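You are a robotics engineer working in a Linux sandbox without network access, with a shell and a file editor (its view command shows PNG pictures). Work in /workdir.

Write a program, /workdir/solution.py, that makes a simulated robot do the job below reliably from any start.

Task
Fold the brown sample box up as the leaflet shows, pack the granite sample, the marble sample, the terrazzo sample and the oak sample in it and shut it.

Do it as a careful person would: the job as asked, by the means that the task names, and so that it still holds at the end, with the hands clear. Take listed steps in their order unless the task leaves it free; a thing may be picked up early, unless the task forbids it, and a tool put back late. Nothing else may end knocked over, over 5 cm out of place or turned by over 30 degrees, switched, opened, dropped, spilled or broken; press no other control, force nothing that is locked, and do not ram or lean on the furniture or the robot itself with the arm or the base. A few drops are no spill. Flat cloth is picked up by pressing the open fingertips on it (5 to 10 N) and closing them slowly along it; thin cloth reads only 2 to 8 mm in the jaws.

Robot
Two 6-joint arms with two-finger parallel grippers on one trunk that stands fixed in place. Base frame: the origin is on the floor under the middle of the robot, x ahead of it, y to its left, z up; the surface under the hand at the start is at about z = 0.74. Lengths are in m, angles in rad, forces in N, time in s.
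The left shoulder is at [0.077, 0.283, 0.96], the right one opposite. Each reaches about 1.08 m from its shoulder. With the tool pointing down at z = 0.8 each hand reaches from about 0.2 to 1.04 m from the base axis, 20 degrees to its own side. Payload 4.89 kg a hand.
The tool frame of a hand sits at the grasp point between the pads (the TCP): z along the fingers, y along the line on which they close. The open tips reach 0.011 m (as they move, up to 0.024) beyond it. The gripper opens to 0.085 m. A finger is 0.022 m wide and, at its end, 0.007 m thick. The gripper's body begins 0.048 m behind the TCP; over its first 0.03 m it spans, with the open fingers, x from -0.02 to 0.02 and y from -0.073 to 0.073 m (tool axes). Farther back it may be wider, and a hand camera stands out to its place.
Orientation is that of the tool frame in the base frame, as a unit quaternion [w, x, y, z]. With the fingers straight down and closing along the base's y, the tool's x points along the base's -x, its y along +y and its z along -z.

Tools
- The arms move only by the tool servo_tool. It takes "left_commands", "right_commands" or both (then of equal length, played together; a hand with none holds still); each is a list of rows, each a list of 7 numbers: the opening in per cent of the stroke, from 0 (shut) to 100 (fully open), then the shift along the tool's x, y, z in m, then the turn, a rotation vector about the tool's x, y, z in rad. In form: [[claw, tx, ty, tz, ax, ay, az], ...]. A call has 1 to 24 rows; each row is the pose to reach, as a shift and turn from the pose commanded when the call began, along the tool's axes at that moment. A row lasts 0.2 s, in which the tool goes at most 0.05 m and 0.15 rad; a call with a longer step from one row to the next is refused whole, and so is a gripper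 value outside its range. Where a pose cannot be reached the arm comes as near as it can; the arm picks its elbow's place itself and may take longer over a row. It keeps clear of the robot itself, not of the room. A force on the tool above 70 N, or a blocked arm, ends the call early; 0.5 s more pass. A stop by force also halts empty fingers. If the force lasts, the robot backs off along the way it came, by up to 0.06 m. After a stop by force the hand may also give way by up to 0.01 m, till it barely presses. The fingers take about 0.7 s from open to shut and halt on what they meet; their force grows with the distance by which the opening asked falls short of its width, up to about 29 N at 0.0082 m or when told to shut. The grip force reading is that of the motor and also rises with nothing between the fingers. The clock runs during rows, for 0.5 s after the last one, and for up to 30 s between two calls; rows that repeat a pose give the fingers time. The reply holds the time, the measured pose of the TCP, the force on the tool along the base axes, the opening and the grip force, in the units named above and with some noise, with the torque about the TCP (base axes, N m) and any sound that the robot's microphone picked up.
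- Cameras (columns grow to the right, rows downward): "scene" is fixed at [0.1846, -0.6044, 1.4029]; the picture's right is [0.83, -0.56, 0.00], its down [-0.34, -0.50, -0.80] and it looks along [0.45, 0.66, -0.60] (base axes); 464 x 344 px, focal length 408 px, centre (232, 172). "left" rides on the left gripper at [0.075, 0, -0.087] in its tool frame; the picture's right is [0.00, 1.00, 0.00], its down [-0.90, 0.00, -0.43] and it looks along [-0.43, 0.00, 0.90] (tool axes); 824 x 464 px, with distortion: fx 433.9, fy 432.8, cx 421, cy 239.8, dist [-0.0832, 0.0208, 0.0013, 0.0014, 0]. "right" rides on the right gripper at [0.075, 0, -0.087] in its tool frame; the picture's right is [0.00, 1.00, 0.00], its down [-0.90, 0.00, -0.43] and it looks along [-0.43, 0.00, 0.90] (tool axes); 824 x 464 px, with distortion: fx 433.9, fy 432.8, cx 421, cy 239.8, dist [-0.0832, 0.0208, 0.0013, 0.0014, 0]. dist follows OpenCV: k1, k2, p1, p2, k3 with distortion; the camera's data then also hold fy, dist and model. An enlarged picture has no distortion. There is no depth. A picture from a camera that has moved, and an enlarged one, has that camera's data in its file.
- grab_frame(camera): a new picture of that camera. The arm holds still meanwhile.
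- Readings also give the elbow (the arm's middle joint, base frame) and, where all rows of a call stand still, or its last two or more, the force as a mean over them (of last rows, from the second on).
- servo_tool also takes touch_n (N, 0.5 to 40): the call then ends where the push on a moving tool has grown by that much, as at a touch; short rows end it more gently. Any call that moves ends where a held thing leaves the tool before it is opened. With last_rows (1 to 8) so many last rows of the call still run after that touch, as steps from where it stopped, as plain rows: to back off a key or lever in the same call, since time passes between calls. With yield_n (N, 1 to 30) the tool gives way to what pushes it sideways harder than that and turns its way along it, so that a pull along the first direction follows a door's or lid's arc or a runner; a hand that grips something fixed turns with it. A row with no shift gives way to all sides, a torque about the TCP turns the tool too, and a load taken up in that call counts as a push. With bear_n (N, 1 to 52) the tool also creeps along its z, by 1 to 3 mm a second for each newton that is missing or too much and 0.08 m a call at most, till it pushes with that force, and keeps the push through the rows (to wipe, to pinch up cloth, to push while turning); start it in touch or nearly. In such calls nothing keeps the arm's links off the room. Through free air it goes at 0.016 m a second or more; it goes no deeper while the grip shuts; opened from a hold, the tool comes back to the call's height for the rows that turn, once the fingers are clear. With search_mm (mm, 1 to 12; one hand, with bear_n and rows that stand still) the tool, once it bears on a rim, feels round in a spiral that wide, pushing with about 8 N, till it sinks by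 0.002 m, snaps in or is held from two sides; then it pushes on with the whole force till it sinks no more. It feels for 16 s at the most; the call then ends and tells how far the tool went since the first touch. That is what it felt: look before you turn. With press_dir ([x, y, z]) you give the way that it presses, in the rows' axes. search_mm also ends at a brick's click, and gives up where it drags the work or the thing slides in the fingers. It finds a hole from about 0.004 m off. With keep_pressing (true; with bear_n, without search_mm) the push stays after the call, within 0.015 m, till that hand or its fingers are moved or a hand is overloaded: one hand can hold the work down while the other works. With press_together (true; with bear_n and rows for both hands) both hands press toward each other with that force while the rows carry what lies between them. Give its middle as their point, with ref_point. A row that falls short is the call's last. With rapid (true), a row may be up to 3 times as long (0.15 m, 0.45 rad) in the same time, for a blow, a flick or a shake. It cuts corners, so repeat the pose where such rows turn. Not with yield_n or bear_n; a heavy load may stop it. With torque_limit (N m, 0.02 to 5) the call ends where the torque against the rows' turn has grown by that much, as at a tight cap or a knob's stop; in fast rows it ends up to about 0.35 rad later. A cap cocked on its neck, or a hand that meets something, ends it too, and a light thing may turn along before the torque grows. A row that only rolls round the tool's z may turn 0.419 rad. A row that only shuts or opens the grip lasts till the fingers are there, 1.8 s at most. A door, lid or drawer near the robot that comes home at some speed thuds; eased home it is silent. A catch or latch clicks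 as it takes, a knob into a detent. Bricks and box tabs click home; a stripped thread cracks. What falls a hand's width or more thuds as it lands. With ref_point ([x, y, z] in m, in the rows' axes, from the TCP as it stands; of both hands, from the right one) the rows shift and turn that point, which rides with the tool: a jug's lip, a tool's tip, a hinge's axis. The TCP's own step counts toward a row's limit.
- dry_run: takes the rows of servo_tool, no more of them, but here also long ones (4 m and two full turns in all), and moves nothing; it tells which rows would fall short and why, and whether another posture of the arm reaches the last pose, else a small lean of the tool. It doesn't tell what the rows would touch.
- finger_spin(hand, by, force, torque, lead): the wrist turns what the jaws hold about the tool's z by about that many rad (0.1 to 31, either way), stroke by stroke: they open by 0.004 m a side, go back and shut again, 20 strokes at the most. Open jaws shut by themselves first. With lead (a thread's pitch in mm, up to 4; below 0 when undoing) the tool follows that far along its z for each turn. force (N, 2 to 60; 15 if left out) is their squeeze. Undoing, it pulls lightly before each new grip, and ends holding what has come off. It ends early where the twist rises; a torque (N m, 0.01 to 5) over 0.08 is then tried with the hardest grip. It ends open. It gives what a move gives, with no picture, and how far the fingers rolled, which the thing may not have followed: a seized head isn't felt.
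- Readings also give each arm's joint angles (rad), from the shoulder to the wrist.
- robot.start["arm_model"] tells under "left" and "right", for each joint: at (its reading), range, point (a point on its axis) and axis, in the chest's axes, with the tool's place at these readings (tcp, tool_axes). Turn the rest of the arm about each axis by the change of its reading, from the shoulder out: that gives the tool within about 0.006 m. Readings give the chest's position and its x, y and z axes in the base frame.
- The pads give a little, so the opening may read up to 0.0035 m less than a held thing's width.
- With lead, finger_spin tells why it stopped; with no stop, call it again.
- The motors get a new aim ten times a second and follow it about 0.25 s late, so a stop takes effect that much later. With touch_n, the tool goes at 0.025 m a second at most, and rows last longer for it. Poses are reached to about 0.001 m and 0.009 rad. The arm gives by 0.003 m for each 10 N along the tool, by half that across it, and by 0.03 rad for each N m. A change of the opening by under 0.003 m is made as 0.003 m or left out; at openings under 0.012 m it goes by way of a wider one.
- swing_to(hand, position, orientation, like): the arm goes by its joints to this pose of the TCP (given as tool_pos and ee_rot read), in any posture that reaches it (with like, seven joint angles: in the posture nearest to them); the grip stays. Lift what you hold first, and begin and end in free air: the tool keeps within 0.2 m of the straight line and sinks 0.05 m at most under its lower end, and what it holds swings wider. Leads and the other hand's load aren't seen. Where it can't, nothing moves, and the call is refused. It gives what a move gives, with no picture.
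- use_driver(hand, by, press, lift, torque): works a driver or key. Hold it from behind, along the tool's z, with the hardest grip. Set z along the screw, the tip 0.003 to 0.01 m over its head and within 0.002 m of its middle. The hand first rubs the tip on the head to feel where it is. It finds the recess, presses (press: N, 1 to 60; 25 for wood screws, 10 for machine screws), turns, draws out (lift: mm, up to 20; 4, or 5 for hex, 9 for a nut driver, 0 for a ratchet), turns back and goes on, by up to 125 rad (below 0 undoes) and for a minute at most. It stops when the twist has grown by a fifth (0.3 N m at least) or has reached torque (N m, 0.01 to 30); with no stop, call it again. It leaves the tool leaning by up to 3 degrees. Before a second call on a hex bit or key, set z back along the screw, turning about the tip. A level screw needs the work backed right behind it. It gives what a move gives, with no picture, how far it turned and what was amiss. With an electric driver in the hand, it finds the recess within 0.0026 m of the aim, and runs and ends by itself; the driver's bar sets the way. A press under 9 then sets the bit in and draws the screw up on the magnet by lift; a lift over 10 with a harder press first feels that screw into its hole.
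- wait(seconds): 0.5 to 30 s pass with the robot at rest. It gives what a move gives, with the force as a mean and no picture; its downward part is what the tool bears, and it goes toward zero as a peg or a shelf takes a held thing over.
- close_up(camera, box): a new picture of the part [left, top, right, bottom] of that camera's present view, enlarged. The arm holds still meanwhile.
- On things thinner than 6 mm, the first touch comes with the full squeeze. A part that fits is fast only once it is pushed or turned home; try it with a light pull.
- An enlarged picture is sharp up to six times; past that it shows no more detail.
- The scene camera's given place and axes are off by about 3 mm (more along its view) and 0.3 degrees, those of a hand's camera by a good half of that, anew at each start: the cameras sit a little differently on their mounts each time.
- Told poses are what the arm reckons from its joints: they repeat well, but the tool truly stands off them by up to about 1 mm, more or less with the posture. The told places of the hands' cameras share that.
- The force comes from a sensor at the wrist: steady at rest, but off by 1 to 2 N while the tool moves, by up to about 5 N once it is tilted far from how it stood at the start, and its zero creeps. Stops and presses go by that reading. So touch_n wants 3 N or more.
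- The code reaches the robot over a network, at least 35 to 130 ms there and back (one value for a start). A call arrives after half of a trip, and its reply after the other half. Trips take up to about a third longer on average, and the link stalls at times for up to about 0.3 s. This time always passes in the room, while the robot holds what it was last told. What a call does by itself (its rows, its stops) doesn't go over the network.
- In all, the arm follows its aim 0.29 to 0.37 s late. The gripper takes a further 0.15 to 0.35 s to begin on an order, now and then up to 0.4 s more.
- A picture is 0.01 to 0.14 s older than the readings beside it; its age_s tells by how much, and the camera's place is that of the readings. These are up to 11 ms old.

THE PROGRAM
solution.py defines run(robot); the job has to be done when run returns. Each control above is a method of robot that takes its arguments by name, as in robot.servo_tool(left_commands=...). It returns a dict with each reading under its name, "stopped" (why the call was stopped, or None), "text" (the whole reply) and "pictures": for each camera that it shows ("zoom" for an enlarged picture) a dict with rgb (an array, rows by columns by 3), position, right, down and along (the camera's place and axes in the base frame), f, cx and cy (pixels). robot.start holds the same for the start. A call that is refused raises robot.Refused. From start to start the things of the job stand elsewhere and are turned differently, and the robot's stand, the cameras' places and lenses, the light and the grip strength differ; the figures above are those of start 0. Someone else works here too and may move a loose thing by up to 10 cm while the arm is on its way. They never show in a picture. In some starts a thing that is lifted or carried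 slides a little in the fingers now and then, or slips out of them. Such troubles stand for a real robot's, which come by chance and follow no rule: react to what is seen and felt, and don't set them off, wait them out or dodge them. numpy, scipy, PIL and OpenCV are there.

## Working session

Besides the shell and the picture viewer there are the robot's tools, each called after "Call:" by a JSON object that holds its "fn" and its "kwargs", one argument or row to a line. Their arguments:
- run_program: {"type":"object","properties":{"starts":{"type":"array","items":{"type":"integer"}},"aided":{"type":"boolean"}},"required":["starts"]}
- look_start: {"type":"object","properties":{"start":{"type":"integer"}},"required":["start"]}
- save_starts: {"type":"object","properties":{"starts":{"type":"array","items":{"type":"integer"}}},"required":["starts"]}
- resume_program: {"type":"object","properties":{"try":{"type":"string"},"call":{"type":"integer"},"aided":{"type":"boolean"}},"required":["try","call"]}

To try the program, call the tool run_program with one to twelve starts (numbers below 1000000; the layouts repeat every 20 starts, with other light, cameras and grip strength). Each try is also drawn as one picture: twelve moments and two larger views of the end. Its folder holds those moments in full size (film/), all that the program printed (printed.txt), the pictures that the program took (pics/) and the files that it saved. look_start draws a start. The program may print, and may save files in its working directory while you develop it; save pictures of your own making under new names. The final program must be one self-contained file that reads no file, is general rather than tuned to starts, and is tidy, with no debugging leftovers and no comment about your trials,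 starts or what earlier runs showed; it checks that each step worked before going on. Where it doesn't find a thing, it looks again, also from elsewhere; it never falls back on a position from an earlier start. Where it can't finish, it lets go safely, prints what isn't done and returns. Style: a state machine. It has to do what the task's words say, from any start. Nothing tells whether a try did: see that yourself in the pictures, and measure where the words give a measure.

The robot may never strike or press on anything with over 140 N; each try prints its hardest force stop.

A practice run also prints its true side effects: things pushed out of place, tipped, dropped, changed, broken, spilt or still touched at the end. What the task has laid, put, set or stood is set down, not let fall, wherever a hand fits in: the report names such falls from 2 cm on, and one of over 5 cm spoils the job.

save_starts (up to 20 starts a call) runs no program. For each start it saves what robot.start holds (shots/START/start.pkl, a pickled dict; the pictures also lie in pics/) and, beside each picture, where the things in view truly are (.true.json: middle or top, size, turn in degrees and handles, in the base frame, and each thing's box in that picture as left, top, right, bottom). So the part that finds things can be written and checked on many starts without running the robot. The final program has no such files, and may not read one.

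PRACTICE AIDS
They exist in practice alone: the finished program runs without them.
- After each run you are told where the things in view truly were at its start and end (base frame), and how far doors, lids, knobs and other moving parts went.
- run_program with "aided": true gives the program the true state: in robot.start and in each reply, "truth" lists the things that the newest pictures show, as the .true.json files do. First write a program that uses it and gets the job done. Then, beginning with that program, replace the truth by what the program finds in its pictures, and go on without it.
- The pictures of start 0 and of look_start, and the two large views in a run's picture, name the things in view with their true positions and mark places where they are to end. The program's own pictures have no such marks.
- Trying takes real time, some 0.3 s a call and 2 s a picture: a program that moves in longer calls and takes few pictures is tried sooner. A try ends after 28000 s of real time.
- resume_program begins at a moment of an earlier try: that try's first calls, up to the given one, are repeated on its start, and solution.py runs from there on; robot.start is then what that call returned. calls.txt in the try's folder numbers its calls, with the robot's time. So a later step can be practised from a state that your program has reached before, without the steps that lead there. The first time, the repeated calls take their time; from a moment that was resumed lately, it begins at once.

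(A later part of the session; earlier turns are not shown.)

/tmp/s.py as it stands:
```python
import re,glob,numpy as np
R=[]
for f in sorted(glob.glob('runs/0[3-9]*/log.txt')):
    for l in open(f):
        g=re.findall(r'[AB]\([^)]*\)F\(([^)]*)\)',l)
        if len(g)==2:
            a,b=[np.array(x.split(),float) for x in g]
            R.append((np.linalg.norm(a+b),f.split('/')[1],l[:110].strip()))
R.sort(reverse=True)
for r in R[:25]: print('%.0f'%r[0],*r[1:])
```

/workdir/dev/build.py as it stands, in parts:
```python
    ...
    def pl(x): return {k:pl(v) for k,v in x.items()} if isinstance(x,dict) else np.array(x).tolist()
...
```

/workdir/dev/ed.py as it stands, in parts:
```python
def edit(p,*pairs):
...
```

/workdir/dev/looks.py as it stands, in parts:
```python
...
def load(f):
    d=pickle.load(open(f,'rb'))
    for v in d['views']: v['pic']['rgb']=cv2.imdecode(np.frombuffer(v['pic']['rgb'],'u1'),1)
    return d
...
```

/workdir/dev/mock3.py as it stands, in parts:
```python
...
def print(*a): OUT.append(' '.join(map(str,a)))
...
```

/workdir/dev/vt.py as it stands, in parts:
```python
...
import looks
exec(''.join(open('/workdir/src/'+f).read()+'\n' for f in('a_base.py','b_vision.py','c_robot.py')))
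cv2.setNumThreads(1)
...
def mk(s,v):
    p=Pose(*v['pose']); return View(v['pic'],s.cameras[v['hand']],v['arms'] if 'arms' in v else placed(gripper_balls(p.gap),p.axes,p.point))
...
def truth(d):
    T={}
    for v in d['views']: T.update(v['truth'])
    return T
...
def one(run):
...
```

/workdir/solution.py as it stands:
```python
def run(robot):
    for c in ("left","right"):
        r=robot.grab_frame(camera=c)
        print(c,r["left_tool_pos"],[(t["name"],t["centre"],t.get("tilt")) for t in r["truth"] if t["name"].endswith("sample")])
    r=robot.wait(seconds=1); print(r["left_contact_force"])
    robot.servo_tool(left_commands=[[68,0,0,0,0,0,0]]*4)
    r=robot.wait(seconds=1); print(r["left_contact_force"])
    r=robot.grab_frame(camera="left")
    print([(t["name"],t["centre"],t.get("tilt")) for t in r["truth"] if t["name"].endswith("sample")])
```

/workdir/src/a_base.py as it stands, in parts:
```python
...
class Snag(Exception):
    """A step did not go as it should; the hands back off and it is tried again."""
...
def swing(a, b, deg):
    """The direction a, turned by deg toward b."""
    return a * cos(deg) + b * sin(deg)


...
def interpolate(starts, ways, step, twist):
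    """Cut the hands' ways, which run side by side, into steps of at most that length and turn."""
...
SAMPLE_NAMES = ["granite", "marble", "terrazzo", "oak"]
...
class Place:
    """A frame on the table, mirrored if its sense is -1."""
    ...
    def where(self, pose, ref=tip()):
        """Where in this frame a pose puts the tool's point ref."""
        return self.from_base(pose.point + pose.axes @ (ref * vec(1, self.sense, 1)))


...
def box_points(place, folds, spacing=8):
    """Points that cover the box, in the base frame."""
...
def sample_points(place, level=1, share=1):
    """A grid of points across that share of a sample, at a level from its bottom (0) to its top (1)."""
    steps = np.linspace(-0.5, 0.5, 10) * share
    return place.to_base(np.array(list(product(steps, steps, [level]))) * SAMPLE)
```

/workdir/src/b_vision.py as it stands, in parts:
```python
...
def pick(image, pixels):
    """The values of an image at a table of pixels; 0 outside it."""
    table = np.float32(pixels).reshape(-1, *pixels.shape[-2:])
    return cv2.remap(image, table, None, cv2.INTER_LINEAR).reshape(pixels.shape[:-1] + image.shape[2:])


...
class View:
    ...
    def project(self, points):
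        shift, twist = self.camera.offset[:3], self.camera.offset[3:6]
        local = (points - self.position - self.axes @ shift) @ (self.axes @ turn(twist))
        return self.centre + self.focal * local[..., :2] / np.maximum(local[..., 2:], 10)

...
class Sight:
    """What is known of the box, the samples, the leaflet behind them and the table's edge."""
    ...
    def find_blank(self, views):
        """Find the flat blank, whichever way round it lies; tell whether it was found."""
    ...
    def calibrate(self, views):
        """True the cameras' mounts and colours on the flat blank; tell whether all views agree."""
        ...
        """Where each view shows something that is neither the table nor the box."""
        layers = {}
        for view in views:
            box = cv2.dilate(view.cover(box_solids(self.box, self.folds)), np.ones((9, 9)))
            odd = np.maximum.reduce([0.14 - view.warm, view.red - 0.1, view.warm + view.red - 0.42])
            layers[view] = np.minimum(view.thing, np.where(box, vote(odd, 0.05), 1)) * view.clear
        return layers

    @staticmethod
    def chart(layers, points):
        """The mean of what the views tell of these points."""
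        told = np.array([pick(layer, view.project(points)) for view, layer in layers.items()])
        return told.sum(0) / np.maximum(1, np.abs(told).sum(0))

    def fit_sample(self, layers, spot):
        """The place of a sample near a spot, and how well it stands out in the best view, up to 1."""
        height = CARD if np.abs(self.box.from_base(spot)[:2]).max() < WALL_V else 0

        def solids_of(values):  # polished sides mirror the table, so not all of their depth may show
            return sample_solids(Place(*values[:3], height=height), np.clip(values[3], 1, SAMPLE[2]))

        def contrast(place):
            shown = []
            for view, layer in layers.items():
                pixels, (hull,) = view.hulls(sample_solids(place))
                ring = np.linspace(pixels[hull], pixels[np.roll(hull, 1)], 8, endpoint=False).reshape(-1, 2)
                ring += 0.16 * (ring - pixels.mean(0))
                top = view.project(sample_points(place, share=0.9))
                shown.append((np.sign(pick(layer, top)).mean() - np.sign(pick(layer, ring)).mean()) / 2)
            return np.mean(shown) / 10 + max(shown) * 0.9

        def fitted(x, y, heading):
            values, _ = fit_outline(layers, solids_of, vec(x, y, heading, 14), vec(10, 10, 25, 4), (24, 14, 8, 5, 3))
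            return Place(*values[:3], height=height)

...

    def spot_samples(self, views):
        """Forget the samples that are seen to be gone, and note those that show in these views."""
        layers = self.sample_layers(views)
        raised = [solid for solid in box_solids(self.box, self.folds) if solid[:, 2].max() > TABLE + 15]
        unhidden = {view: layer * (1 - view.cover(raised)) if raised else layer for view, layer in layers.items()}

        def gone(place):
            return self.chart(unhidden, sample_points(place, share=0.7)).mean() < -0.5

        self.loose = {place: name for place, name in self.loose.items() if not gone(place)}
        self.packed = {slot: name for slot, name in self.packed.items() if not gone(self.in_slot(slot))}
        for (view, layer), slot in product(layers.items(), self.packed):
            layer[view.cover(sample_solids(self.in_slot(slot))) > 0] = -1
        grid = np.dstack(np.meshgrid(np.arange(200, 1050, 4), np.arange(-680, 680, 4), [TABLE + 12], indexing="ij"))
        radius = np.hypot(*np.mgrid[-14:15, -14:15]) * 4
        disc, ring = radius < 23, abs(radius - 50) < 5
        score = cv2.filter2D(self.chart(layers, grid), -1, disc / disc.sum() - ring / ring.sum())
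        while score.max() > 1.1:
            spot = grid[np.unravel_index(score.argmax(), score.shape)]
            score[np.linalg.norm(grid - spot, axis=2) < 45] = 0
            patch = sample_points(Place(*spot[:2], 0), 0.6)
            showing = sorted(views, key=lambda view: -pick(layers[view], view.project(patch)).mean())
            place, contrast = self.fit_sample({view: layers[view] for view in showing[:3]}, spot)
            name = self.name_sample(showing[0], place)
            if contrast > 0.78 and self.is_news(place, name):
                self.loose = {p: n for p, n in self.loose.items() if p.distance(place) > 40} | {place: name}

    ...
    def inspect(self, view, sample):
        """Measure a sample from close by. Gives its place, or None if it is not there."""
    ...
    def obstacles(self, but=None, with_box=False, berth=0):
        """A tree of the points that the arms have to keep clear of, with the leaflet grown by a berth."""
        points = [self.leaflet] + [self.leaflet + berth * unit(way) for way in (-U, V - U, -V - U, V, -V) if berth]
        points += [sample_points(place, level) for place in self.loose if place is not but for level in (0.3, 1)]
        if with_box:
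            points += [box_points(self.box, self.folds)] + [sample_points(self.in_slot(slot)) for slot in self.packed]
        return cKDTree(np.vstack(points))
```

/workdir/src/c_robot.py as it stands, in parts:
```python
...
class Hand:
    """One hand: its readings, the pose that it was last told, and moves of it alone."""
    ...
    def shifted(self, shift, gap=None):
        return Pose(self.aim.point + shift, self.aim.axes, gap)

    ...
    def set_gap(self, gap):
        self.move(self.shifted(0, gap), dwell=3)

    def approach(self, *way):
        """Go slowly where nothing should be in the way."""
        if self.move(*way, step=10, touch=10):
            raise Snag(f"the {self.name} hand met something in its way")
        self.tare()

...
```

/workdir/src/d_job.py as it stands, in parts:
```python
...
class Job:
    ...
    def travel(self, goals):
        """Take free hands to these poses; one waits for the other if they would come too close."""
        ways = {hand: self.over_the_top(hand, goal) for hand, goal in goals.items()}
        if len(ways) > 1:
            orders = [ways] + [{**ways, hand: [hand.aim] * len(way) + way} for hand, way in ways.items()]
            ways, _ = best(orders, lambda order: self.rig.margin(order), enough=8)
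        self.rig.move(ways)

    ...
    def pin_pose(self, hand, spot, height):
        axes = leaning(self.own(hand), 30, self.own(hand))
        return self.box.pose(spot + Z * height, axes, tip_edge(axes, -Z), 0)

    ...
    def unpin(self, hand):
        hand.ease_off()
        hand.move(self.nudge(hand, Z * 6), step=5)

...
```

```bash
cd /workdir; python3 - <<'EOF'
import sys; sys.path.insert(0,'dev'); from ed import edit
edit('b_vision.py',
(("    @staticmethod\n    def name_sample","    def spot_samples"),
'''    @staticmethod
    def name_sample(views, place):
        """Tell a sample by its hue; of the grey ones, granite is the dark and speckled one."""
        votes = Counter()
        for view in views:
            pixels = view.project(sample_points(place, share=0.7))
            shown = pick(view.thing, pixels) > 0
            if not shown.any():
                continue
            red, warm, light = (pick(layer, pixels)[shown] for layer in (view.red, view.warm, view.light))
            red, warm = np.median(red), np.median(warm)
            if red + warm > 0.13:
                votes["oak" if warm > 3 * red else "terrazzo"] += 2 * shown.mean()  # glare makes any of them grey
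            else:
                speckle = np.ptp(np.percentile(light, (16, 84))) / 2
                votes["granite" if np.median(light) < speckle else "marble"] += shown.mean()
        return max(SAMPLE_NAMES, key=votes.__getitem__)

'''),
("self.name_sample(showing[0], place)","self.name_sample(showing[:3], place)"))
EOF
cat > dev/nm.py <<'EOF'
import sys; sys.argv=sys.argv[:1]; sys.path.insert(0,'/workdir/dev')
from vt import *
def job(run):
    S=Sight(R); D=[looks.load('runs/%s/look%03d.pkl'%(run,k)) for k in(1,2)]
    a=[mk(S,v) for v in D[0]['views']]; b=[mk(S,v) for v in D[1]['views']]
    S.find_blank(a); S.calibrate(b); T={**truth(D[0]),**truth(D[1])}; out=[]
    ns=Sight.name_sample
    def name(views,place):
        n=ns(views,place)
        t=[k for k,t in T.items() if k.endswith('sample') and np.hypot(t['centre'][0]*1000-place.x,t['centre'][1]*1000-place.y)<15]
        if t:
            F=[]
            for view in views:
                px=view.project(sample_points(place,share=.7)); F.append([pick(x,px) for x in(view.thing,view.red,view.warm,view.light)])
            out.append((run,t[0].split()[0],n,np.array(F)))
        return n
    S.name_sample=name; S.spot_samples(a+b); return out
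runs=[f.split('/')[1] for f in sorted(glob.glob('runs/0[3-9]*/look002.pkl')) if looks.load(f)['kind']=='calibrate']
with Pool(2) as p: O=sum(p.map(job,runs),[])
pickle.dump(O,open('/tmp/nm.pkl','wb')); np.set_printoptions(precision=2); print(len(O))
for o in O:
    if o[1]!=o[2]: print(o[:3],[np.r_[(f[0]>0).mean(),np.median(f[1:,f[0]>0],1),f[3,f[0]>0].std()] for f in o[3] if (f[0]>0).any()])
EOF
export OMP_NUM_THREADS=1 OPENBLAS_NUM_THREADS=1; time python3 dev/nm.py
```

```text
316
real	5m22.176s
user	10m18.429s
sys	0m10.193s
```

```bash
cd /workdir; cat > dev/ex_trouble.py <<'EOF'

MAXSNAG=14; EXTRA=7
PLANS={0:dict(box=['raise_sides','roll_front','fold_flap'],drop={0:0.0,3:0.6},move=[2]),
       1:dict(box=['fold_ears','raise_lid','pack'],drop={1:1.0,4:0.85},move=[0]),
       2:dict(box=['raise_front','fold_wings','tuck_wings'],drop={0:0.4,2:0.75},move=[4])}
_init=Job.__init__
def init(self,robot):
    _init(self,robot); self.todo=None; self.nc=0; self.home=None
Job.__init__=init
def plan(self):
    if self.todo is None:
        k=int(np.argmin([np.hypot(self.box.x-x*1000,self.box.y-y*1000) for x,y in WHERE])); self.todo={a:b.copy() for a,b in PLANS[k%3].items()}; self.home=self.box.origin.copy(); print('PLAN',k,self.todo)
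    return self.todo
_look=Job.look
def look(self,panels=(),hands=None):
    _look(self,panels,hands); f=[x.function for x in inspect.stack(0)[1:4] if x.function!='look'][0]
    if hands is None and f in plan(self)['box']:
        self.todo['box'].remove(f); ob=self.sight.obstacles(); flat=box_points(self.box,self.folds,15); hand=self.front
        def merit(s):
            o=self.box.origin+s
            return min(ob.query(flat+s)[0].min()-20,o[0]-self.sight.table_edge-150,665-o[0],110-np.linalg.norm(o-self.home),15)+0.1*np.linalg.norm(s)
        s=max((r*swing(U,V,a) for r in(40,65,90) for a in range(0,360,15)),key=merit); print('SHOVE',f,s,merit(s))
        was=hand.aim; spot=vec(0,45,0) if not self.sight.packed else vec(55,-60,0); h=CARD
        if self.sight.packed: spot=vec(0,-33,0); h=CARD+20
        self.travel({hand:self.pin_pose(hand,spot,70+h)}); hand.approach(self.pin_pose(hand,spot,h+7)); hand.move(self.pin_pose(hand,spot,h-6),step=5,dwell=1)
        hand.move(hand.shifted(s*1.1),step=6,dwell=1); self.unpin(hand); self.travel({hand:was})
Job.look=look
_carry=Job.carry
def carry(self,sample,slot,pl):
    k=self.nc; self.nc+=1; t=plan(self); hand=pl.hand
    if k in t['move']:
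        p=Place(sample.x-55,sample.y+np.sign(sample.y)*60,sample.heading+20); self.sight.loose[p]=self.sight.loose.pop(sample); sample=p; print('MOVED',p.x,p.y)
    if k in t['drop']:
        def move(*way,**how):
            if not how.get('carrying'): return Hand.move(hand,*way,**how)
            del hand.move; steps=[s[hand] for s in interpolate({hand:hand.aim},{hand:way},15,5)]; i=3+int(t['drop'][k]*(len(steps)-4))
            hand.move(*steps[:i+1],step=30); print('DROP',self.box.where(hand.aim))
            hand.set_gap(slot.width+8); hand.set_gap(0); raise Snag('the held thing left the tool')
        hand.move=move
    try: _carry(self,sample,slot,pl)
    finally: hand.__dict__.pop('move',None)
Job.carry=carry
EOF
python3 dev/build.py dev extra=dev/ex_trouble.py
```

```text
(no output)
```

Call:
{"fn": "run_program", "kwargs": {
  "starts": [240,250,248],
  "aided": true
}}

```text
start 240: the program ran to its end; ended at 1157 s after 602 calls; force stops 0; side effects: marble sample was let fall 5 cm into its place; picture: runs/063_start240/film.png
truly, at the start (base frame, m): brown sample box middle [0.505, 0.07, 0.741], turned 8.0 degrees; granite sample middle [0.524, 0.444, 0.75], turned -103.0 degrees; brown sample box inside top [0.504, 0.071, 0.743], turned 8.0 degrees; marble sample middle [0.788, 0.309, 0.75], turned -105.0 degrees; terrazzo sample middle [0.727, 0.045, 0.75], turned 84.0 degrees; oak sample middle [0.809, -0.258, 0.75], turned -23.0 degrees; brown sample box inner wall middle [0.528, -0.095, 0.741], turned to -0.0 degrees (shut 90.0, open 0.0); brown sample box wall top middle [0.524, -0.068, 0.741], turned to -0.0 degrees (shut 90.0, open 0.0); brown sample box front wall middle [0.52, -0.041, 0.741], turned to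 -0.0 degrees (shut 90.0, open 0.0); brown sample box right front ear middle [0.635, -0.025, 0.741], turned to -0.0 degrees (shut 90.0, open 0.0); brown sample box left front ear middle [0.406, -0.058, 0.741], turned to -0.0 degrees (shut 90.0, open 0.0); brown sample box right lid wing middle [0.578, 0.303, 0.741], turned to 0.0 degrees (shut 90.0, open 0.0); brown sample box right back ear middle [0.604, 0.196, 0.741], turned to 0.0 degrees (shut 90.0, open 0.0); brown sample box right side middle [0.62, 0.086, 0.741], turned to 0.0 degrees (shut 90.0, open 0.0); brown sample box left side middle [0.39, 0.053, 0.741], turned to 0.0 degrees (shut 90.0, open 0.0); brown sample box lid middle [0.474, 0.285, 0.741], turned to 0.0 degrees (shut 90.0, open 0.0)
truly, at the end (base frame, m): brown sample box middle [0.543, 0.108, 0.741], turned 9.0 degrees; marble sample middle [0.689, 0.146, 0.75], turned 178.0 degrees; brown sample box wall top middle [0.556, 0.026, 0.79], turned to 92.7 degrees (shut 90.0, open 0.0); brown sample box left back ear middle [0.467, 0.181, 0.766], turned to 89.6 degrees (shut 90.0, open 0.0); brown sample box left front ear middle [0.494, 0.017, 0.766], turned to 89.6 degrees (shut 90.0, open 0.0); brown sample box lid flap middle [0.555, 0.033, 0.77], turned to 90.2 degrees (shut 90.0, open 0.0); brown sample box back wall middle [0.53, 0.194, 0.766], turned to 90.0 degrees (shut 90.0, open 0.0); brown sample box lid middle [0.542, 0.113, 0.791], turned to 89.9 degrees (shut 90.0, open 0.0); brown sample box front wall middle [0.556, 0.023, 0.766], turned to 89.4 degrees (shut 90.0, open 0.0); brown sample box inner wall middle [0.555, 0.03, 0.766], turned to 86.5 degrees (shut 90.0, open 0.0); brown sample box left lid wing middle [0.456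, 0.097, 0.772], turned to 87.8 degrees (shut 90.0, open 0.0); brown sample box left side middle [0.453, 0.095, 0.766], turned to 89.6 degrees (shut 90.0, open 0.0); brown sample box right side middle [0.634, 0.122, 0.766], turned to 89.6 degrees (shut 90.0, open 0.0)
truly, parts that move: brown sample box inner wall turns from 90 (shut) to 0 (open) degrees: -0 at the start, -0 to 122.2 on the way, 86.5 at the end; brown sample box wall top turns from 90 (shut) to 0 (open) degrees: -0 at the start, -0 to 94.6 on the way, 92.7 at the end; brown sample box front wall turns from 90 (shut) to 0 (open) degrees: -0 at the start, -0.2 to 90.7 on the way, 89.4 at the end; brown sample box right front ear turns from 90 (shut) to 0 (open) degrees: -0 at the start, -0.2 to 151.2 on the way, 89.6 at the end; brown sample box left front ear turns from 90 (shut) to 0 (open) degrees: -0 at the start, -0.2 to 151.9 on the way, 89.6 at the end; brown sample box right lid wing turns from 90 (shut) to 0 (open) degrees: 0 at the start, -0.1 to 107.8 on the way, 87.8 at the end; brown sample box right back ear turns from 90 (shut) to 0 (open) degrees: 0 at the start, -0.2 to 151.3 on the way, 89.7 at the end; brown sample box right side turns from 90 (shut) to 0 (open) degrees: 0 at the start, 0 to 133.9 on the way, 89.6 at the end
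snags 6 end t 1156.1 Rfe=90 Lfe=90 Lbe=90 F=89 T=93 I=86 B=90 Lid=90 Fl=90 Lw=88

start 250: the program ran to its end; ended at 1291 s after 695 calls; force stops 1, the hardest at 70 N; side effects: sb terrazzo was dropped, not set down; terrazzo sample was let fall 11 cm into its place; picture: runs/063_start250/film.png
truly, at the start (base frame, m): brown sample box middle [0.533, 0.113, 0.741], turned 1.0 degrees; granite sample middle [0.465, 0.488, 0.75], turned -16.0 degrees; brown sample box inside top [0.533, 0.114, 0.743], turned 1.0 degrees; marble sample middle [0.653, 0.515, 0.75], turned -96.0 degrees; terrazzo sample middle [0.693, -0.158, 0.75], turned -68.0 degrees; brown sample box wall top middle [0.535, -0.026, 0.741], turned to -0.0 degrees (shut 90.0, open 0.0); brown sample box inner wall middle [0.536, -0.054, 0.741], turned to -0.0 degrees (shut 90.0, open 0.0); brown sample box front wall middle [0.535, 0.002, 0.741], turned to -0.0 degrees (shut 90.0, open 0.0); brown sample box right front ear middle [0.651, 0.002, 0.741], turned to -0.0 degrees (shut 90.0, open 0.0); brown sample box lid flap middle [0.527, 0.431, 0.741], turned to 0.0 degrees (shut 90.0, open 0.0); brown sample box left front ear middle [0.419, -0.002, 0.741], turned to -0.0 degrees (shut 90.0, open 0.0); brown sample box lid middle [0.529, 0.33, 0.741], turned to 0.0 degrees (shut 90.0, open 0.0); brown sample box right side middle [0.649, 0.115, 0.741], turned to 0.0 degrees (shut 90.0, open 0.0); brown sample box left lid wing middle [0.423, 0.331, 0.741], turned to 0.0 degrees (shut 90.0, open 0.0); brown sample box right lid wing middle [0.635, 0.335, 0.741], turned to 0.0 degrees (shut 90.0, open 0.0); brown sample box left side middle [0.417, 0.111, 0.741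], turned to 0.0 degrees (shut 90.0, open 0.0)
truly, at the end (base frame, m): brown sample box middle [0.553, 0.119, 0.741], turned 3.0 degrees; brown sample box lid flap middle [0.557, 0.045, 0.794], turned to 91.2 degrees (shut 90.0, open 0.0); brown sample box wall top middle [0.557, 0.035, 0.79], turned to 92.5 degrees (shut 90.0, open 0.0); brown sample box lid middle [0.553, 0.127, 0.802], turned to 85.0 degrees (shut 90.0, open 0.0); brown sample box left back ear middle [0.485, 0.199, 0.766], turned to 89.4 degrees (shut 90.0, open 0.0); brown sample box left front ear middle [0.495, 0.032, 0.766], turned to 89.6 degrees (shut 90.0, open 0.0); brown sample box back wall middle [0.549, 0.207, 0.766], turned to 86.7 degrees (shut 90.0, open 0.0); brown sample box front wall middle [0.558, 0.032, 0.766], turned to 89.4 degrees (shut 90.0, open 0.0); brown sample box inner wall middle [0.557, 0.039, 0.766], turned to 86.7 degrees (shut 90.0, open 0.0); brown sample box left lid wing middle [0.466, 0.117, 0.784], turned to 87.7 degrees (shut 90.0, open 0.0); brown sample box left side middle [0.462, 0.114, 0.766], turned to 89.5 degrees (shut 90.0, open 0.0); brown sample box right lid wing middle [0.641, 0.126, 0.784], turned to 87.6 degrees (shut 90.0, open 0.0); brown sample box right side middle [0.645, 0.123, 0.766], turned to 89.4 degrees (shut 90.0, open 0.0); leaflet middle [0.809, 0.164, 0.873], turned -102.0 degrees
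truly, parts that move: brown sample box wall top turns from 90 (shut) to 0 (open) degrees: -0 at the start, -0 to 94.5 on the way, 92.5 at the end; brown sample box inner wall turns from 90 (shut) to 0 (open) degrees: -0 at the start, -0 to 122.1 on the way, 86.7 at the end; brown sample box front wall turns from 90 (shut) to 0 (open) degrees: -0 at the start, -0.2 to 90.7 on the way, 89.4 at the end; brown sample box right front ear turns from 90 (shut) to 0 (open) degrees: -0 at the start, -0.2 to 152.5 on the way, 89.6 at the end; brown sample box lid flap turns from 90 (shut) to 0 (open) degrees: 0 at the start, 0 to 109 on the way, 91.2 at the end; brown sample box left front ear turns from 90 (shut) to 0 (open) degrees: -0 at the start, -0 to 151 on the way, 89.6 at the end; brown sample box lid turns from 90 (shut) to 0 (open) degrees: 0 at the start, -0.9 to 85.1 on the way, 85 at the end; brown sample box right side turns from 90 (shut) to 0 (open) degrees: 0 at the start, 0 to 134.2 on the way, 89.4 at the end
snags 6 end t 1290.7 Rfe=90 Lfe=90 Rbe=89 Lbe=89 F=89 T=92 I=87 B=87 Lid=85 Fl=91 Lw=88

start 248: the program ran to its end; ended at 1270 s after 722 calls; force stops 2, the hardest at 89 N; side effects: sb marble was dropped, not set down; marble sample was let fall 7 cm into its place; picture: runs/063_start248/film.png
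truly, at the start (base frame, m): brown sample box middle [0.556, 0.039, 0.741], turned -150.0 degrees; granite sample middle [0.469, 0.399, 0.75], turned -79.0 degrees; brown sample box inside top [0.557, 0.038, 0.743], turned -150.0 degrees; marble sample middle [0.626, 0.309, 0.75], turned -65.0 degrees; terrazzo sample middle [0.512, -0.379, 0.75], turned -67.0 degrees; oak sample middle [0.679, -0.446, 0.75], turned 89.0 degrees; brown sample box left front ear middle [0.6, 0.195, 0.741], turned to -0.0 degrees (shut 90.0, open 0.0); brown sample box front wall middle [0.5, 0.135, 0.741], turned to -0.0 degrees (shut 90.0, open 0.0); brown sample box wall top middle [0.486, 0.159, 0.741], turned to -0.0 degrees (shut 90.0, open 0.0); brown sample box left side middle [0.656, 0.098, 0.741], turned to 0.0 degrees (shut 90.0, open 0.0); brown sample box inner wall middle [0.472, 0.183, 0.741], turned to 0.0 degrees (shut 90.0, open 0.0); brown sample box right front ear middle [0.399, 0.078, 0.741], turned to -0.0 degrees (shut 90.0, open 0.0); brown sample box left back ear middle [0.712, 0.002, 0.741], turned to 0.0 degrees (shut 90.0, open 0.0); brown sample box right lid wing middle [0.575, -0.205, 0.741], turned to 0.0 degrees (shut 90.0, open 0.0); brown sample box back wall middle [0.612, -0.057, 0.741], turned to -0.0 degrees (shut 90.0, open 0.0); brown sample box right side middle [0.456, -0.019, 0.741], turned to 0.0 degrees (shut 90.0, open 0.0)
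truly, at the end (base frame, m): brown sample box middle [0.573, 0.053, 0.741], turned -159.0 degrees; brown sample box lid flap middle [0.547, 0.122, 0.8], turned to 91.4 degrees (shut 90.0, open 0.0); brown sample box wall top middle [0.543, 0.131, 0.79], turned to 91.1 degrees (shut 90.0, open 0.0); brown sample box lid middle [0.577, 0.044, 0.805], turned to 83.0 degrees (shut 90.0, open 0.0); brown sample box right front ear middle [0.485, 0.108, 0.766], turned to 89.6 degrees (shut 90.0, open 0.0); brown sample box right back ear middle [0.544, -0.048, 0.766], turned to 89.3 degrees (shut 90.0, open 0.0); brown sample box front wall middle [0.542, 0.134, 0.766], turned to 89.4 degrees (shut 90.0, open 0.0); brown sample box back wall middle [0.605, -0.029, 0.766], turned to 86.5 degrees (shut 90.0, open 0.0); brown sample box inner wall middle [0.545, 0.127, 0.766], turned to 88.1 degrees (shut 90.0, open 0.0); brown sample box right lid wing middle [0.493, 0.019, 0.787], turned to 87.6 degrees (shut 90.0, open 0.0); brown sample box right side middle [0.488, 0.02, 0.766], turned to 89.4 degrees (shut 90.0, open 0.0); brown sample box left lid wing middle [0.656, 0.082, 0.787], turned to 87.5 degrees (shut 90.0, open 0.0); brown sample box left side middle [0.659, 0.086, 0.766], turned to 89.3 degrees (shut 90.0, open 0.0); leaflet middle [0.899, 0.06, 0.873], turned -82.0 degrees
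truly, parts that move: brown sample box left front ear turns from 90 (shut) to 0 (open) degrees: -0 at the start, -0 to 151.8 on the way, 89.6 at the end; brown sample box front wall turns from 90 (shut) to 0 (open) degrees: -0 at the start, -0.2 to 90.7 on the way, 89.4 at the end; brown sample box wall top turns from 90 (shut) to 0 (open) degrees: -0 at the start, -0 to 93.2 on the way, 91.1 at the end; brown sample box left side turns from 90 (shut) to 0 (open) degrees: 0 at the start, 0 to 132.2 on the way, 89.3 at the end; brown sample box inner wall turns from 90 (shut) to 0 (open) degrees: 0 at the start, 0 to 120.9 on the way, 88.1 at the end; brown sample box right front ear turns from 90 (shut) to 0 (open) degrees: -0 at the start, -0 to 150.5 on the way, 89.6 at the end; brown sample box left back ear turns from 90 (shut) to 0 (open) degrees: 0 at the start, -0.1 to 150.5 on the way, 89.3 at the end; brown sample box right lid wing turns from 90 (shut) to 0 (open) degrees: 0 at the start, -0.6 to 107.5 on the way, 87.6 at the end
snags 7 end t 1269.8 Rfe=90 Lfe=90 Rbe=89 F=89 T=91 I=88 B=86 Lid=83 Fl=91 Rw=88
```

```bash
cd /workdir; for n in 240 250 248; do echo "== $n"; grep -ah "^[a-zA-Z]\|BAD\|LOST\|  spot\|  inspect" runs/063_start$n/log.txt | cut -c1-170; done
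```

```text
== 240
  spot survey: g(524 441 77)e(0 -3 -0) o(809 -258 -23)e(-0 -0 -0) t(727 44 84)e(0 -1 0) m(788 308 76)e(-0 -1 1) packed 
PLAN 0 {'box': ['raise_sides', 'roll_front', 'fold_flap'], 'drop': {0: 0.0, 3: 0.6}, 'move': [2]}
SHOVE raise_sides [ 16.8 -62.8   0. ] 21.5
raise_sides: the box has been moved
SHOVE roll_front [40.  0.  0.] 19.0
roll_front: the box has been moved
SHOVE fold_flap [-23.3  86.9   0. ] 24.0
fold_flap: a limit of the arm's reach was met
  inspect granite was (524 441 77) (524 442 77) e(-0 -2 0)
DROP [ 31.3 329.3  53.2]
pack: the held thing left the tool
  spot look: o(809 -258 -23)e(-0 -0 -0) t(727 44 84)e(0 -1 0) m(788 308 76)e(-0 -1 1) g(523 440 77)e(-1 -2 -0) packed 
  inspect granite was (523 440 77) (523 441 77) e(-1 -1 0)
MOVED 732.8335682751349 368.0836094636739
  inspect marble was (733 368 96) LOST
pack: the sample is not where it was
  spot look: o(809 -258 -23)e(-0 -0 -0) t(727 44 84)e(0 -1 0) m(787 308 75)e(-1 -1 0) packed g
  inspect marble was (787 308 75) (788 308 75) e(-0 -1 0)
DROP [118.2  50.   79.6]
pack: the held thing left the tool
  spot find_samples: o(809 -258 -23)e(-0 -0 -0) t(727 44 84)e(0 -1 0) packed g
  spot find_samples: o(809 -258 -23)e(-0 -0 -0) t(727 44 84)e(0 -1 0) packed g
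  spot find_samples: o(809 -258 -23)e(-0 -0 -0) t(727 44 84)e(0 -1 0) packed g
  spot find_samples: o(809 -258 -23)e(-0 -0 -0) t(727 44 84)e(0 -1 0) packed g
  spot find_samples: o(809 -258 -23)e(-0 -0 -0) t(727 44 84)e(0 -1 0) packed g
  inspect terrazzo was (727 44 84) (729 44 84) e(2 -1 -0)
  spot find_samples: o(809 -258 -23)e(-0 -0 -0) packed gt
  spot find_samples: o(809 -258 -23)e(-0 -0 -0) packed gt
  spot find_samples: o(809 -258 -23)e(-0 -0 -0) packed gt
  spot find_samples: o(809 -258 -23)e(-0 -0 -0) packed gt
  spot find_samples: o(809 -258 -23)e(-0 -0 -0) packed gt
  inspect oak was (809 -258 -23) (812 -259 -23) e(3 -1 0)
  spot find_samples: packed gto
  spot find_samples: packed gto
  spot find_samples: packed gto
  spot find_samples: packed gto
  spot find_samples: packed gto
  spot look: o(688 145 178)e(90 25 -11) packed gto
not packed: marble
== 250
  spot survey: o(396 -230 -10)e(-1 -0 0) t(694 -159 111)e(1 -1 -1) m(652 514 84)e(-1 -1 0) g(464 485 -16)e(-1 -3 0) packed 
PLAN 10 {'box': ['fold_ears', 'raise_lid', 'pack'], 'drop': {1: 1.0, 4: 0.85}, 'move': [0]}
SHOVE fold_ears [-63.6 -63.6  -0. ] 24.0
fold_ears: the side wall is not between the fingers
SHOVE raise_lid [ 46. -46.   0.] 21.267158995421795
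raise_lid: the side wall is not between the fingers
SHOVE pack [23.3 86.9  0. ] 24.0
pack: stopped in row 12 (right hand): the force on the tool passed its limit at 70 N (the readings are from after the stop) (hand on the other arm); the commanded pose is
MOVED 408.58380324460205 544.9752629371636
  inspect granite was (409 545 4) LOST
pack: the sample is not where it was
  spot look: o(396 -230 -10)e(-1 -0 0) t(694 -159 111)e(1 -1 -1) m(652 514 84)e(-1 -1 0) g(464 485 -16)e(-1 -3 -0) packed 
  inspect granite was (464 485 -16) (464 486 -16) e(-1 -2 -0)
DROP [ 0. 36. 68.]
pack: the held thing left the tool
  spot look: o(396 -230 -10)e(-1 -0 0) t(694 -159 111)e(1 -1 -1) m(652 514 84)e(-1 -1 0) g(550 157 3)e(-1 -0 0) packed 
  inspect granite was (550 157 3) (551 155 3) e(0 -2 0)
  inspect marble was (652 514 84) (654 514 84) e(1 -1 0)
  inspect terrazzo was (694 -159 111) (693 -158 112) e(-0 -0 -0)
DROP [ 60.9 -27.3 108. ]
pack: the held thing left the tool
  spot look: o(396 -230 -10)e(-1 -0 0) t(612 96 -6)e(0 0 1) packed gm
  inspect oak was (396 -230 -10) (397 -230 -10) e(0 0 0)
QUIT
== 248
  spot survey: m(625 309 115)e(-1 -0 0) o(680 -445 89)e(1 1 -0) g(467 398 100)e(-2 -1 -1) t(513 -379 112)e(1 0 -1) packed 
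PLAN 8 {'box': ['raise_front', 'fold_wings', 'tuck_wings'], 'drop': {0: 0.4, 2: 0.75}, 'move': [4]}
SHOVE raise_front [-45.   77.9   0. ] 24.0
raise_front: the box has been moved
SHOVE fold_wings [ -0. -90.  -0.] 24.0
fold_wings: a limit of the arm's reach was met
fold_wings: stopped in row 7 (left hand): the force on the tool passed its limit at 89 N (the readings are from after the stop) (hand on the other arm); the commanded pos
fold_wings: stopped in row 3 (right hand): the force on the tool passed its limit at 82 N (the readings are from after the stop) (hand on the other arm); the commanded po
  inspect granite was (467 398 100) (467 399 100) e(-2 -0 -1)
DROP [ 100.4 -213.    79.4]
pack: the held thing left the tool
  spot look: m(625 309 115)e(-1 -0 0) o(680 -445 89)e(1 1 -0) t(513 -379 112)e(1 0 -1) g(498 251 138)e(-2 -2 -1) packed 
  inspect granite was (498 251 138) (499 253 139) e(-1 0 0)
  inspect marble was (625 309 115) (625 309 115) e(-1 -0 0)
DROP [ 59.2 -72.1  81.7]
pack: the held thing left the tool
  spot look: o(680 -445 89)e(1 1 -0) t(513 -379 112)e(1 0 -1) m(569 60 28)e(-1 1 0) packed g
  inspect terrazzo was (513 -379 112) (511 -379 113) e(-1 0 -0)
MOVED 624.547737973135 -504.64880295329914
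  inspect oak was (625 -505 109) LOST
pack: the sample is not where it was
  spot find_samples: packed gmt
  spot find_samples: o(679 -445 89)e(0 1 -0) packed gmt
  inspect oak was (679 -445 89) (679 -447 89) e(-0 -1 -0)
SHOVE tuck_wings [90.  0.  0.] 24.0
  see055 look q[96 95] box(580 37 21.7) e[ 0.2 -0.7  0.3] ba=88(+1) li=81(-0) wiF=79 wiN=88(+1) fl=99(+7) BAD
  see056 look q[94 94] box(578 42 21.7) e[ 0.1 -0.2  0.2] ba=87(+1) li=82(-0) wiF=77 wiN=88(+1) fl=99(+8) BAD
  see057 look q[96 95] box(576 47 21.7) e[ 0.9 -0.1  0.3] ba=87(+1) li=82(-0) wiF=77 wiN=88(+1) fl=99(+8) BAD
  see058 look q[96 94] box(574 53 21.5) e[0.7 0.2 0.3] ba=88(+1) li=82(-0) wiF=77 wiN=88(+1) fl=99(+8) BAD
  see060 look q[95 94] box(574 53 21.4) e[ 0.8 -0.1  0.3] ba=88(+1) li=82(-0) wiF=76 wiN=88(+1) fl=99(+8) BAD
  see064 look q[96 95] box(574 53 21.4) e[ 1.  -0.1  0.2] ba=87(+1) li=83(-0) wiF=71 wiN=88(+1) fl=99(+8) BAD
  see066 look q[97 95] box(574 53 21.4) e[ 0.9 -0.1  0.2] ba=88(+1) li=83(-0) wiF=71 wiN=88(+1) fl=99(+8) BAD
QUIT
```

```bash
cd /workdir; grep -a -A48 "^SHOVE fold_wings" runs/063_start248/log.txt | sed 's/ R[sfb]e*=.*|/ |/; s/ L[sfb]e*=.*|/ |/' | cut -c1-230; echo; grep -a -A14 "^SHOVE fold_flap" runs/063_start240/log.txt | sed 's/ R[sfb]e*=.*|/ |/; s/ L[sfb]e*=.*|/ |/' | cut -c1-330
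```

```text
SHOVE fold_wings [ -0. -90.  -0.] 24.0
288 t568 travel<look A(-0 54 79)F(-0 0 -0) |0 1
289 t571 approach<look A(0 55 15)F(-0 0 0) |0 1
290 t573 look<look A(1 55 8)F(-2 -2 12) |0 1
291 t577 look<look A(-48 139 8)F(3 -6 13) |-40 78
292 t578 ease_off<unpin A(-48 139 8)F(0 -0 1) |-40 78
293 t580 unpin<look A(-48 139 15)F(-0 -0 -1) |-40 78
294 t581 travel<look A(-48 138 126)F(0 -2 -2) |-40 78 !['left hand out of reach, approached as far as the arm can: row 3 (row 3: the arm would meet the other arm; short by 0.01 m and 0.0 rad)']
fold_wings: a limit of the arm's reach was met
295 t583 ease_off<back_off A(-48 139 126)F(0 -3 -1)g85.1 |-40 78
296 t584 set_gap<back_off A(-48 139 126)F(0 -3 -1)g85.1 |-40 78
297 t586 back_off<back_off A(-49 109 166)F(2 10 -23)g85.1 |-40 78
298 t587 ease_off<back_off A(-49 109 172)F(2 6 -12)g85.1 |-40 78
299 t589 set_gap<back_off A(-49 109 172)F(2 5 -12)g85.1 |-40 78
300 t591 travel<look A(-50 105 188)F(-1 -1 -3)g85.1 |-40 78 !['stopped in row 7 (left hand): the force on the tool passed its limit at 89 N (the readings are from after the stop) (hand on the other arm); the commanded pose is now 
fold_wings: stopped in row 7 (left hand): the force on the tool passed its limit at 89 N (the readings are from after the stop) (hand on the other arm); the commanded pose is now the measured one
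301 t592 ease_off<back_off A(-50 107 187)F(-0 1 -2)g85.1 |-40 78
302 t593 set_gap<back_off A(-51 107 187)F(-0 1 -1)g85.1 |-40 78
303 t595 back_off<back_off A(-52 81 213)F(5 25 -54)g85.1 |-40 78
304 t597 ease_off<back_off |-40 78
305 t599 set_gap<back_off |-40 78
306 t600 travel<look |-40 78 !['stopped in row 3 (right hand): the force on the tool passed its limit at 82 N (the readings are from after the stop) (hand on the other arm); the commanded pose is now the measured one']
fold_wings: stopped in row 3 (right hand): the force on the tool passed its limit at 82 N (the readings are from after the stop) (hand on the other arm); the commanded pose is now the measured one
307 t601 ease_off<back_off |-40 78
308 t602 set_gap<back_off |-40 78
309 t603 ease_off<back_off |-40 78
310 t605 set_gap<back_off |-40 78
311 t608 travel<look |-40 78
  see026 look q[96 96] RELOC box(531 17 33.1) e[-0.  -0.2  0.3] ba=33(-3) li=21(+2) wiF=2(+2) wiN=-1(-1)
319 t620 travel<pinch A(-93 -40 79)F(0 -0 -0)g44.5 |0 0
320 t623 approach<pinch A(-93 -40 29)F(0 -0 -0)g44.5 |0 0
321 t626 pinch<hold_tray A(-91 -41 28)F(-0 0 1)g3.2 |1 -0
322 t627 travel<look A(-91 -41 28)F(-0 0 0)g2.9 |1 -0
  see027 look q[86] RELOC box(532 18 33.2) e[-0.1 -0.5 -0. ] ba=33(-3) li=22
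325 t634 travel<fold_wings A(-92 -40 28)F(-0 1 1)g2.9 |0 0
326 t636 fold_wings A(-92 -40 28)F(-0 1 0)g2.9 B(115 223 167)F(0 -1 -0)g59.9 |0 0
327 t640 approach<fold_wings A(-92 -40 28)F(0 -0 0)g2.9 B(115 189 117)F(-1 -0 -1)g59.9 |0 0
328 t642 set_gap<grip_card A(-92 -40 28)F(1 2 1)g2.9 B(116 188 117)F(-1 -1 0)g2.9 |0 0
329 t646 fold_wings A(-92 -40 28)F(-0 1 1)g2.9 B(78 167 132)F(1 -0 -1)g2.9 |0 0
330 t653 fold_wings A(-92 -40 28)F(0 1 1)g2.9 B(79 167 132)F(1 -0 -0)g2.9 |0 0
331 t655 fold_wings A(-92 -40 28)F(1 2 1)g2.9 B(100 169 131)F(-1 -1 -0)g2.9 |0 0
332 t657 set_gap<fold_wings A(-92 -40 28)F(-0 -0 0)g2.9 B(100 169 132)F(0 -0 -0)g23.9 |0 0
333 t659 fold_wings A(-92 -40 28)F(-0 -0 0)g2.9 |0 0
334 t662 travel<look A(-92 -40 28)F(-0 0 2)g2.9 |0 0
  see028 look q[86] RELOC box(531 19 33.3) e[ 0.6 -0.2  0.1] ba=32(-2) li=22
337 t669 travel<fold_wings A(-92 -40 28)F(-0 0 -0)g2.9 |0 1
338 t672 fold_wings A(-92 -40 28)F(-0 0 -0)g2.9 B(-116 227 164)F(1 1 1)g60.5 |0 1
339 t675 approach<fold_wings A(-92 -40 28)F(-0 0 1)g2.9 B(-116 191 116)F(0 1 0)g60.5 |0 1
340 t677 set_gap<grip_card A(-92 -40 28)F(0 0 0)g2.9 B(-116 191 116)F(0 -1 0)g2.9 |0 1

SHOVE fold_flap [-23.3  86.9   0. ] 24.0
345 t737 travel<look A(0 54 78)F(0 -0 0) |-0 1
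346 t740 approach<look A(0 54 16)F(-1 -0 0) |-0 1
347 t742 look<look A(0 54 8)F(-3 -0 14) |-0 1
348 t746 look<look A(-8 151 8)F(1 -5 12) |-4 89
349 t747 ease_off<unpin A(-8 151 8)F(-0 0 3) |-4 89
350 t748 unpin<look A(-8 151 14)F(1 0 -0) |-4 89
351 t750 travel<look A(-9 151 124)F(-0 0 -0) |-4 89 !['right hand out of reach, approached as far as the arm can: row 3 (row 3: the arm would meet the other arm; short by 0.011 m and 0.0 rad)']
fold_flap: a limit of the arm's reach was met
352 t751 ease_off<back_off A(-9 151 124)F(-0 0 -0) |-4 89
353 t752 set_gap<back_off A(-9 151 124)F(-0 0 -0) |-4 89
354 t754 ease_off<back_off A(-9 151 124)F(-0 0 0)g85.2 |-4 89
355 t756 set_gap<back_off A(-9 151 124)F(-0 0 -0)g85.2 |-4 89
356 t758 back_off<back_off A(-9 121 176)F(1 1 -0)g85.2 |-4 89
357 t763 travel<look |-4 89
```

```bash
cd /workdir; ls; wc -l src/*.py solution.py; cat dev/build.py
```

```text
dev
lg
pics
runs
shots
solution.py
src
src_bak1
src_bak2
src_bak3
src_bak4
start0
   248 src/a_base.py
   377 src/b_vision.py
   263 src/c_robot.py
   543 src/d_job.py
   222 src/e_job.py
   127 src/z_aid.py
  1826 solution.py
  3606 total
"""build.py dev|final [stop=STATE] [resume=STATE run=034_start6] [extra=file]"""
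import sys,pickle,numpy as np
mode=sys.argv[1]; o=dict(a.split('=') for a in sys.argv[2:])
parts=['a_base','b_vision','c_robot','d_job','e_job']+['z_aid']*(mode=='dev')
s='\n\n\n'.join(open('/workdir/src/%s.py'%p).read().strip('\n') for p in parts).replace('\n\n\n    # ---- packing','\n\n    # ---- packing')+'\n'
if 'stop' in o: s+='STOP=%r\n'%o['stop']
if 'resume' in o:
    sys.path.insert(0,'/workdir/dev'); import vt
    n=int(o['run'].split('start')[1]); st=pickle.load(open('/workdir/shots/%d/start.pkl'%(n if n<40 else n%20),'rb'))
    import os
    if os.path.exists('runs/%s/look001.pkl'%o['run']):
        S=vt.Sight(vt.R); a,b=[[vt.mk(S,v) for v in vt.looks.load('runs/%s/look%03d.pkl'%(o['run'],k))['views']] for k in(1,2)]; S.find_blank(a); S.calibrate(b); S.find_leaflet(a+b); S.find_table_edge(a+b)
    else:
        import fv; S,vs=fv.survey(o['run']); S.find_leaflet(vs); S.find_table_edge(vs)
    import json,glob; T0={t['name']:t for f in glob.glob('/workdir/shots/%d/pics/*.true.json'%(n%20)) for t in json.load(open(f))['things'] if t['name'].endswith('sample')}; s+='T0=%r\n'%T0
    s+='TEDGE=%r\n'%float(S.table_edge)
    def pl(x): return {k:pl(v) for k,v in x.items()} if isinstance(x,dict) else np.array(x).tolist()
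    s+='RESUME=%r; START0=%r\nCAMS=%r\nLEAFPTS=%r\n'%(o['resume'],pl({k:st[k] for k in('arm_model','chest position')}),[[pl(c.offset),pl(c.cast),c.gain] for c in S.cameras.values()],pl(np.int32(S.leaflet)))
if 'extra' in o: s+=open(o['extra']).read()
open('/workdir/solution.py','w').write(s); compile(s,'solution.py','exec')
```

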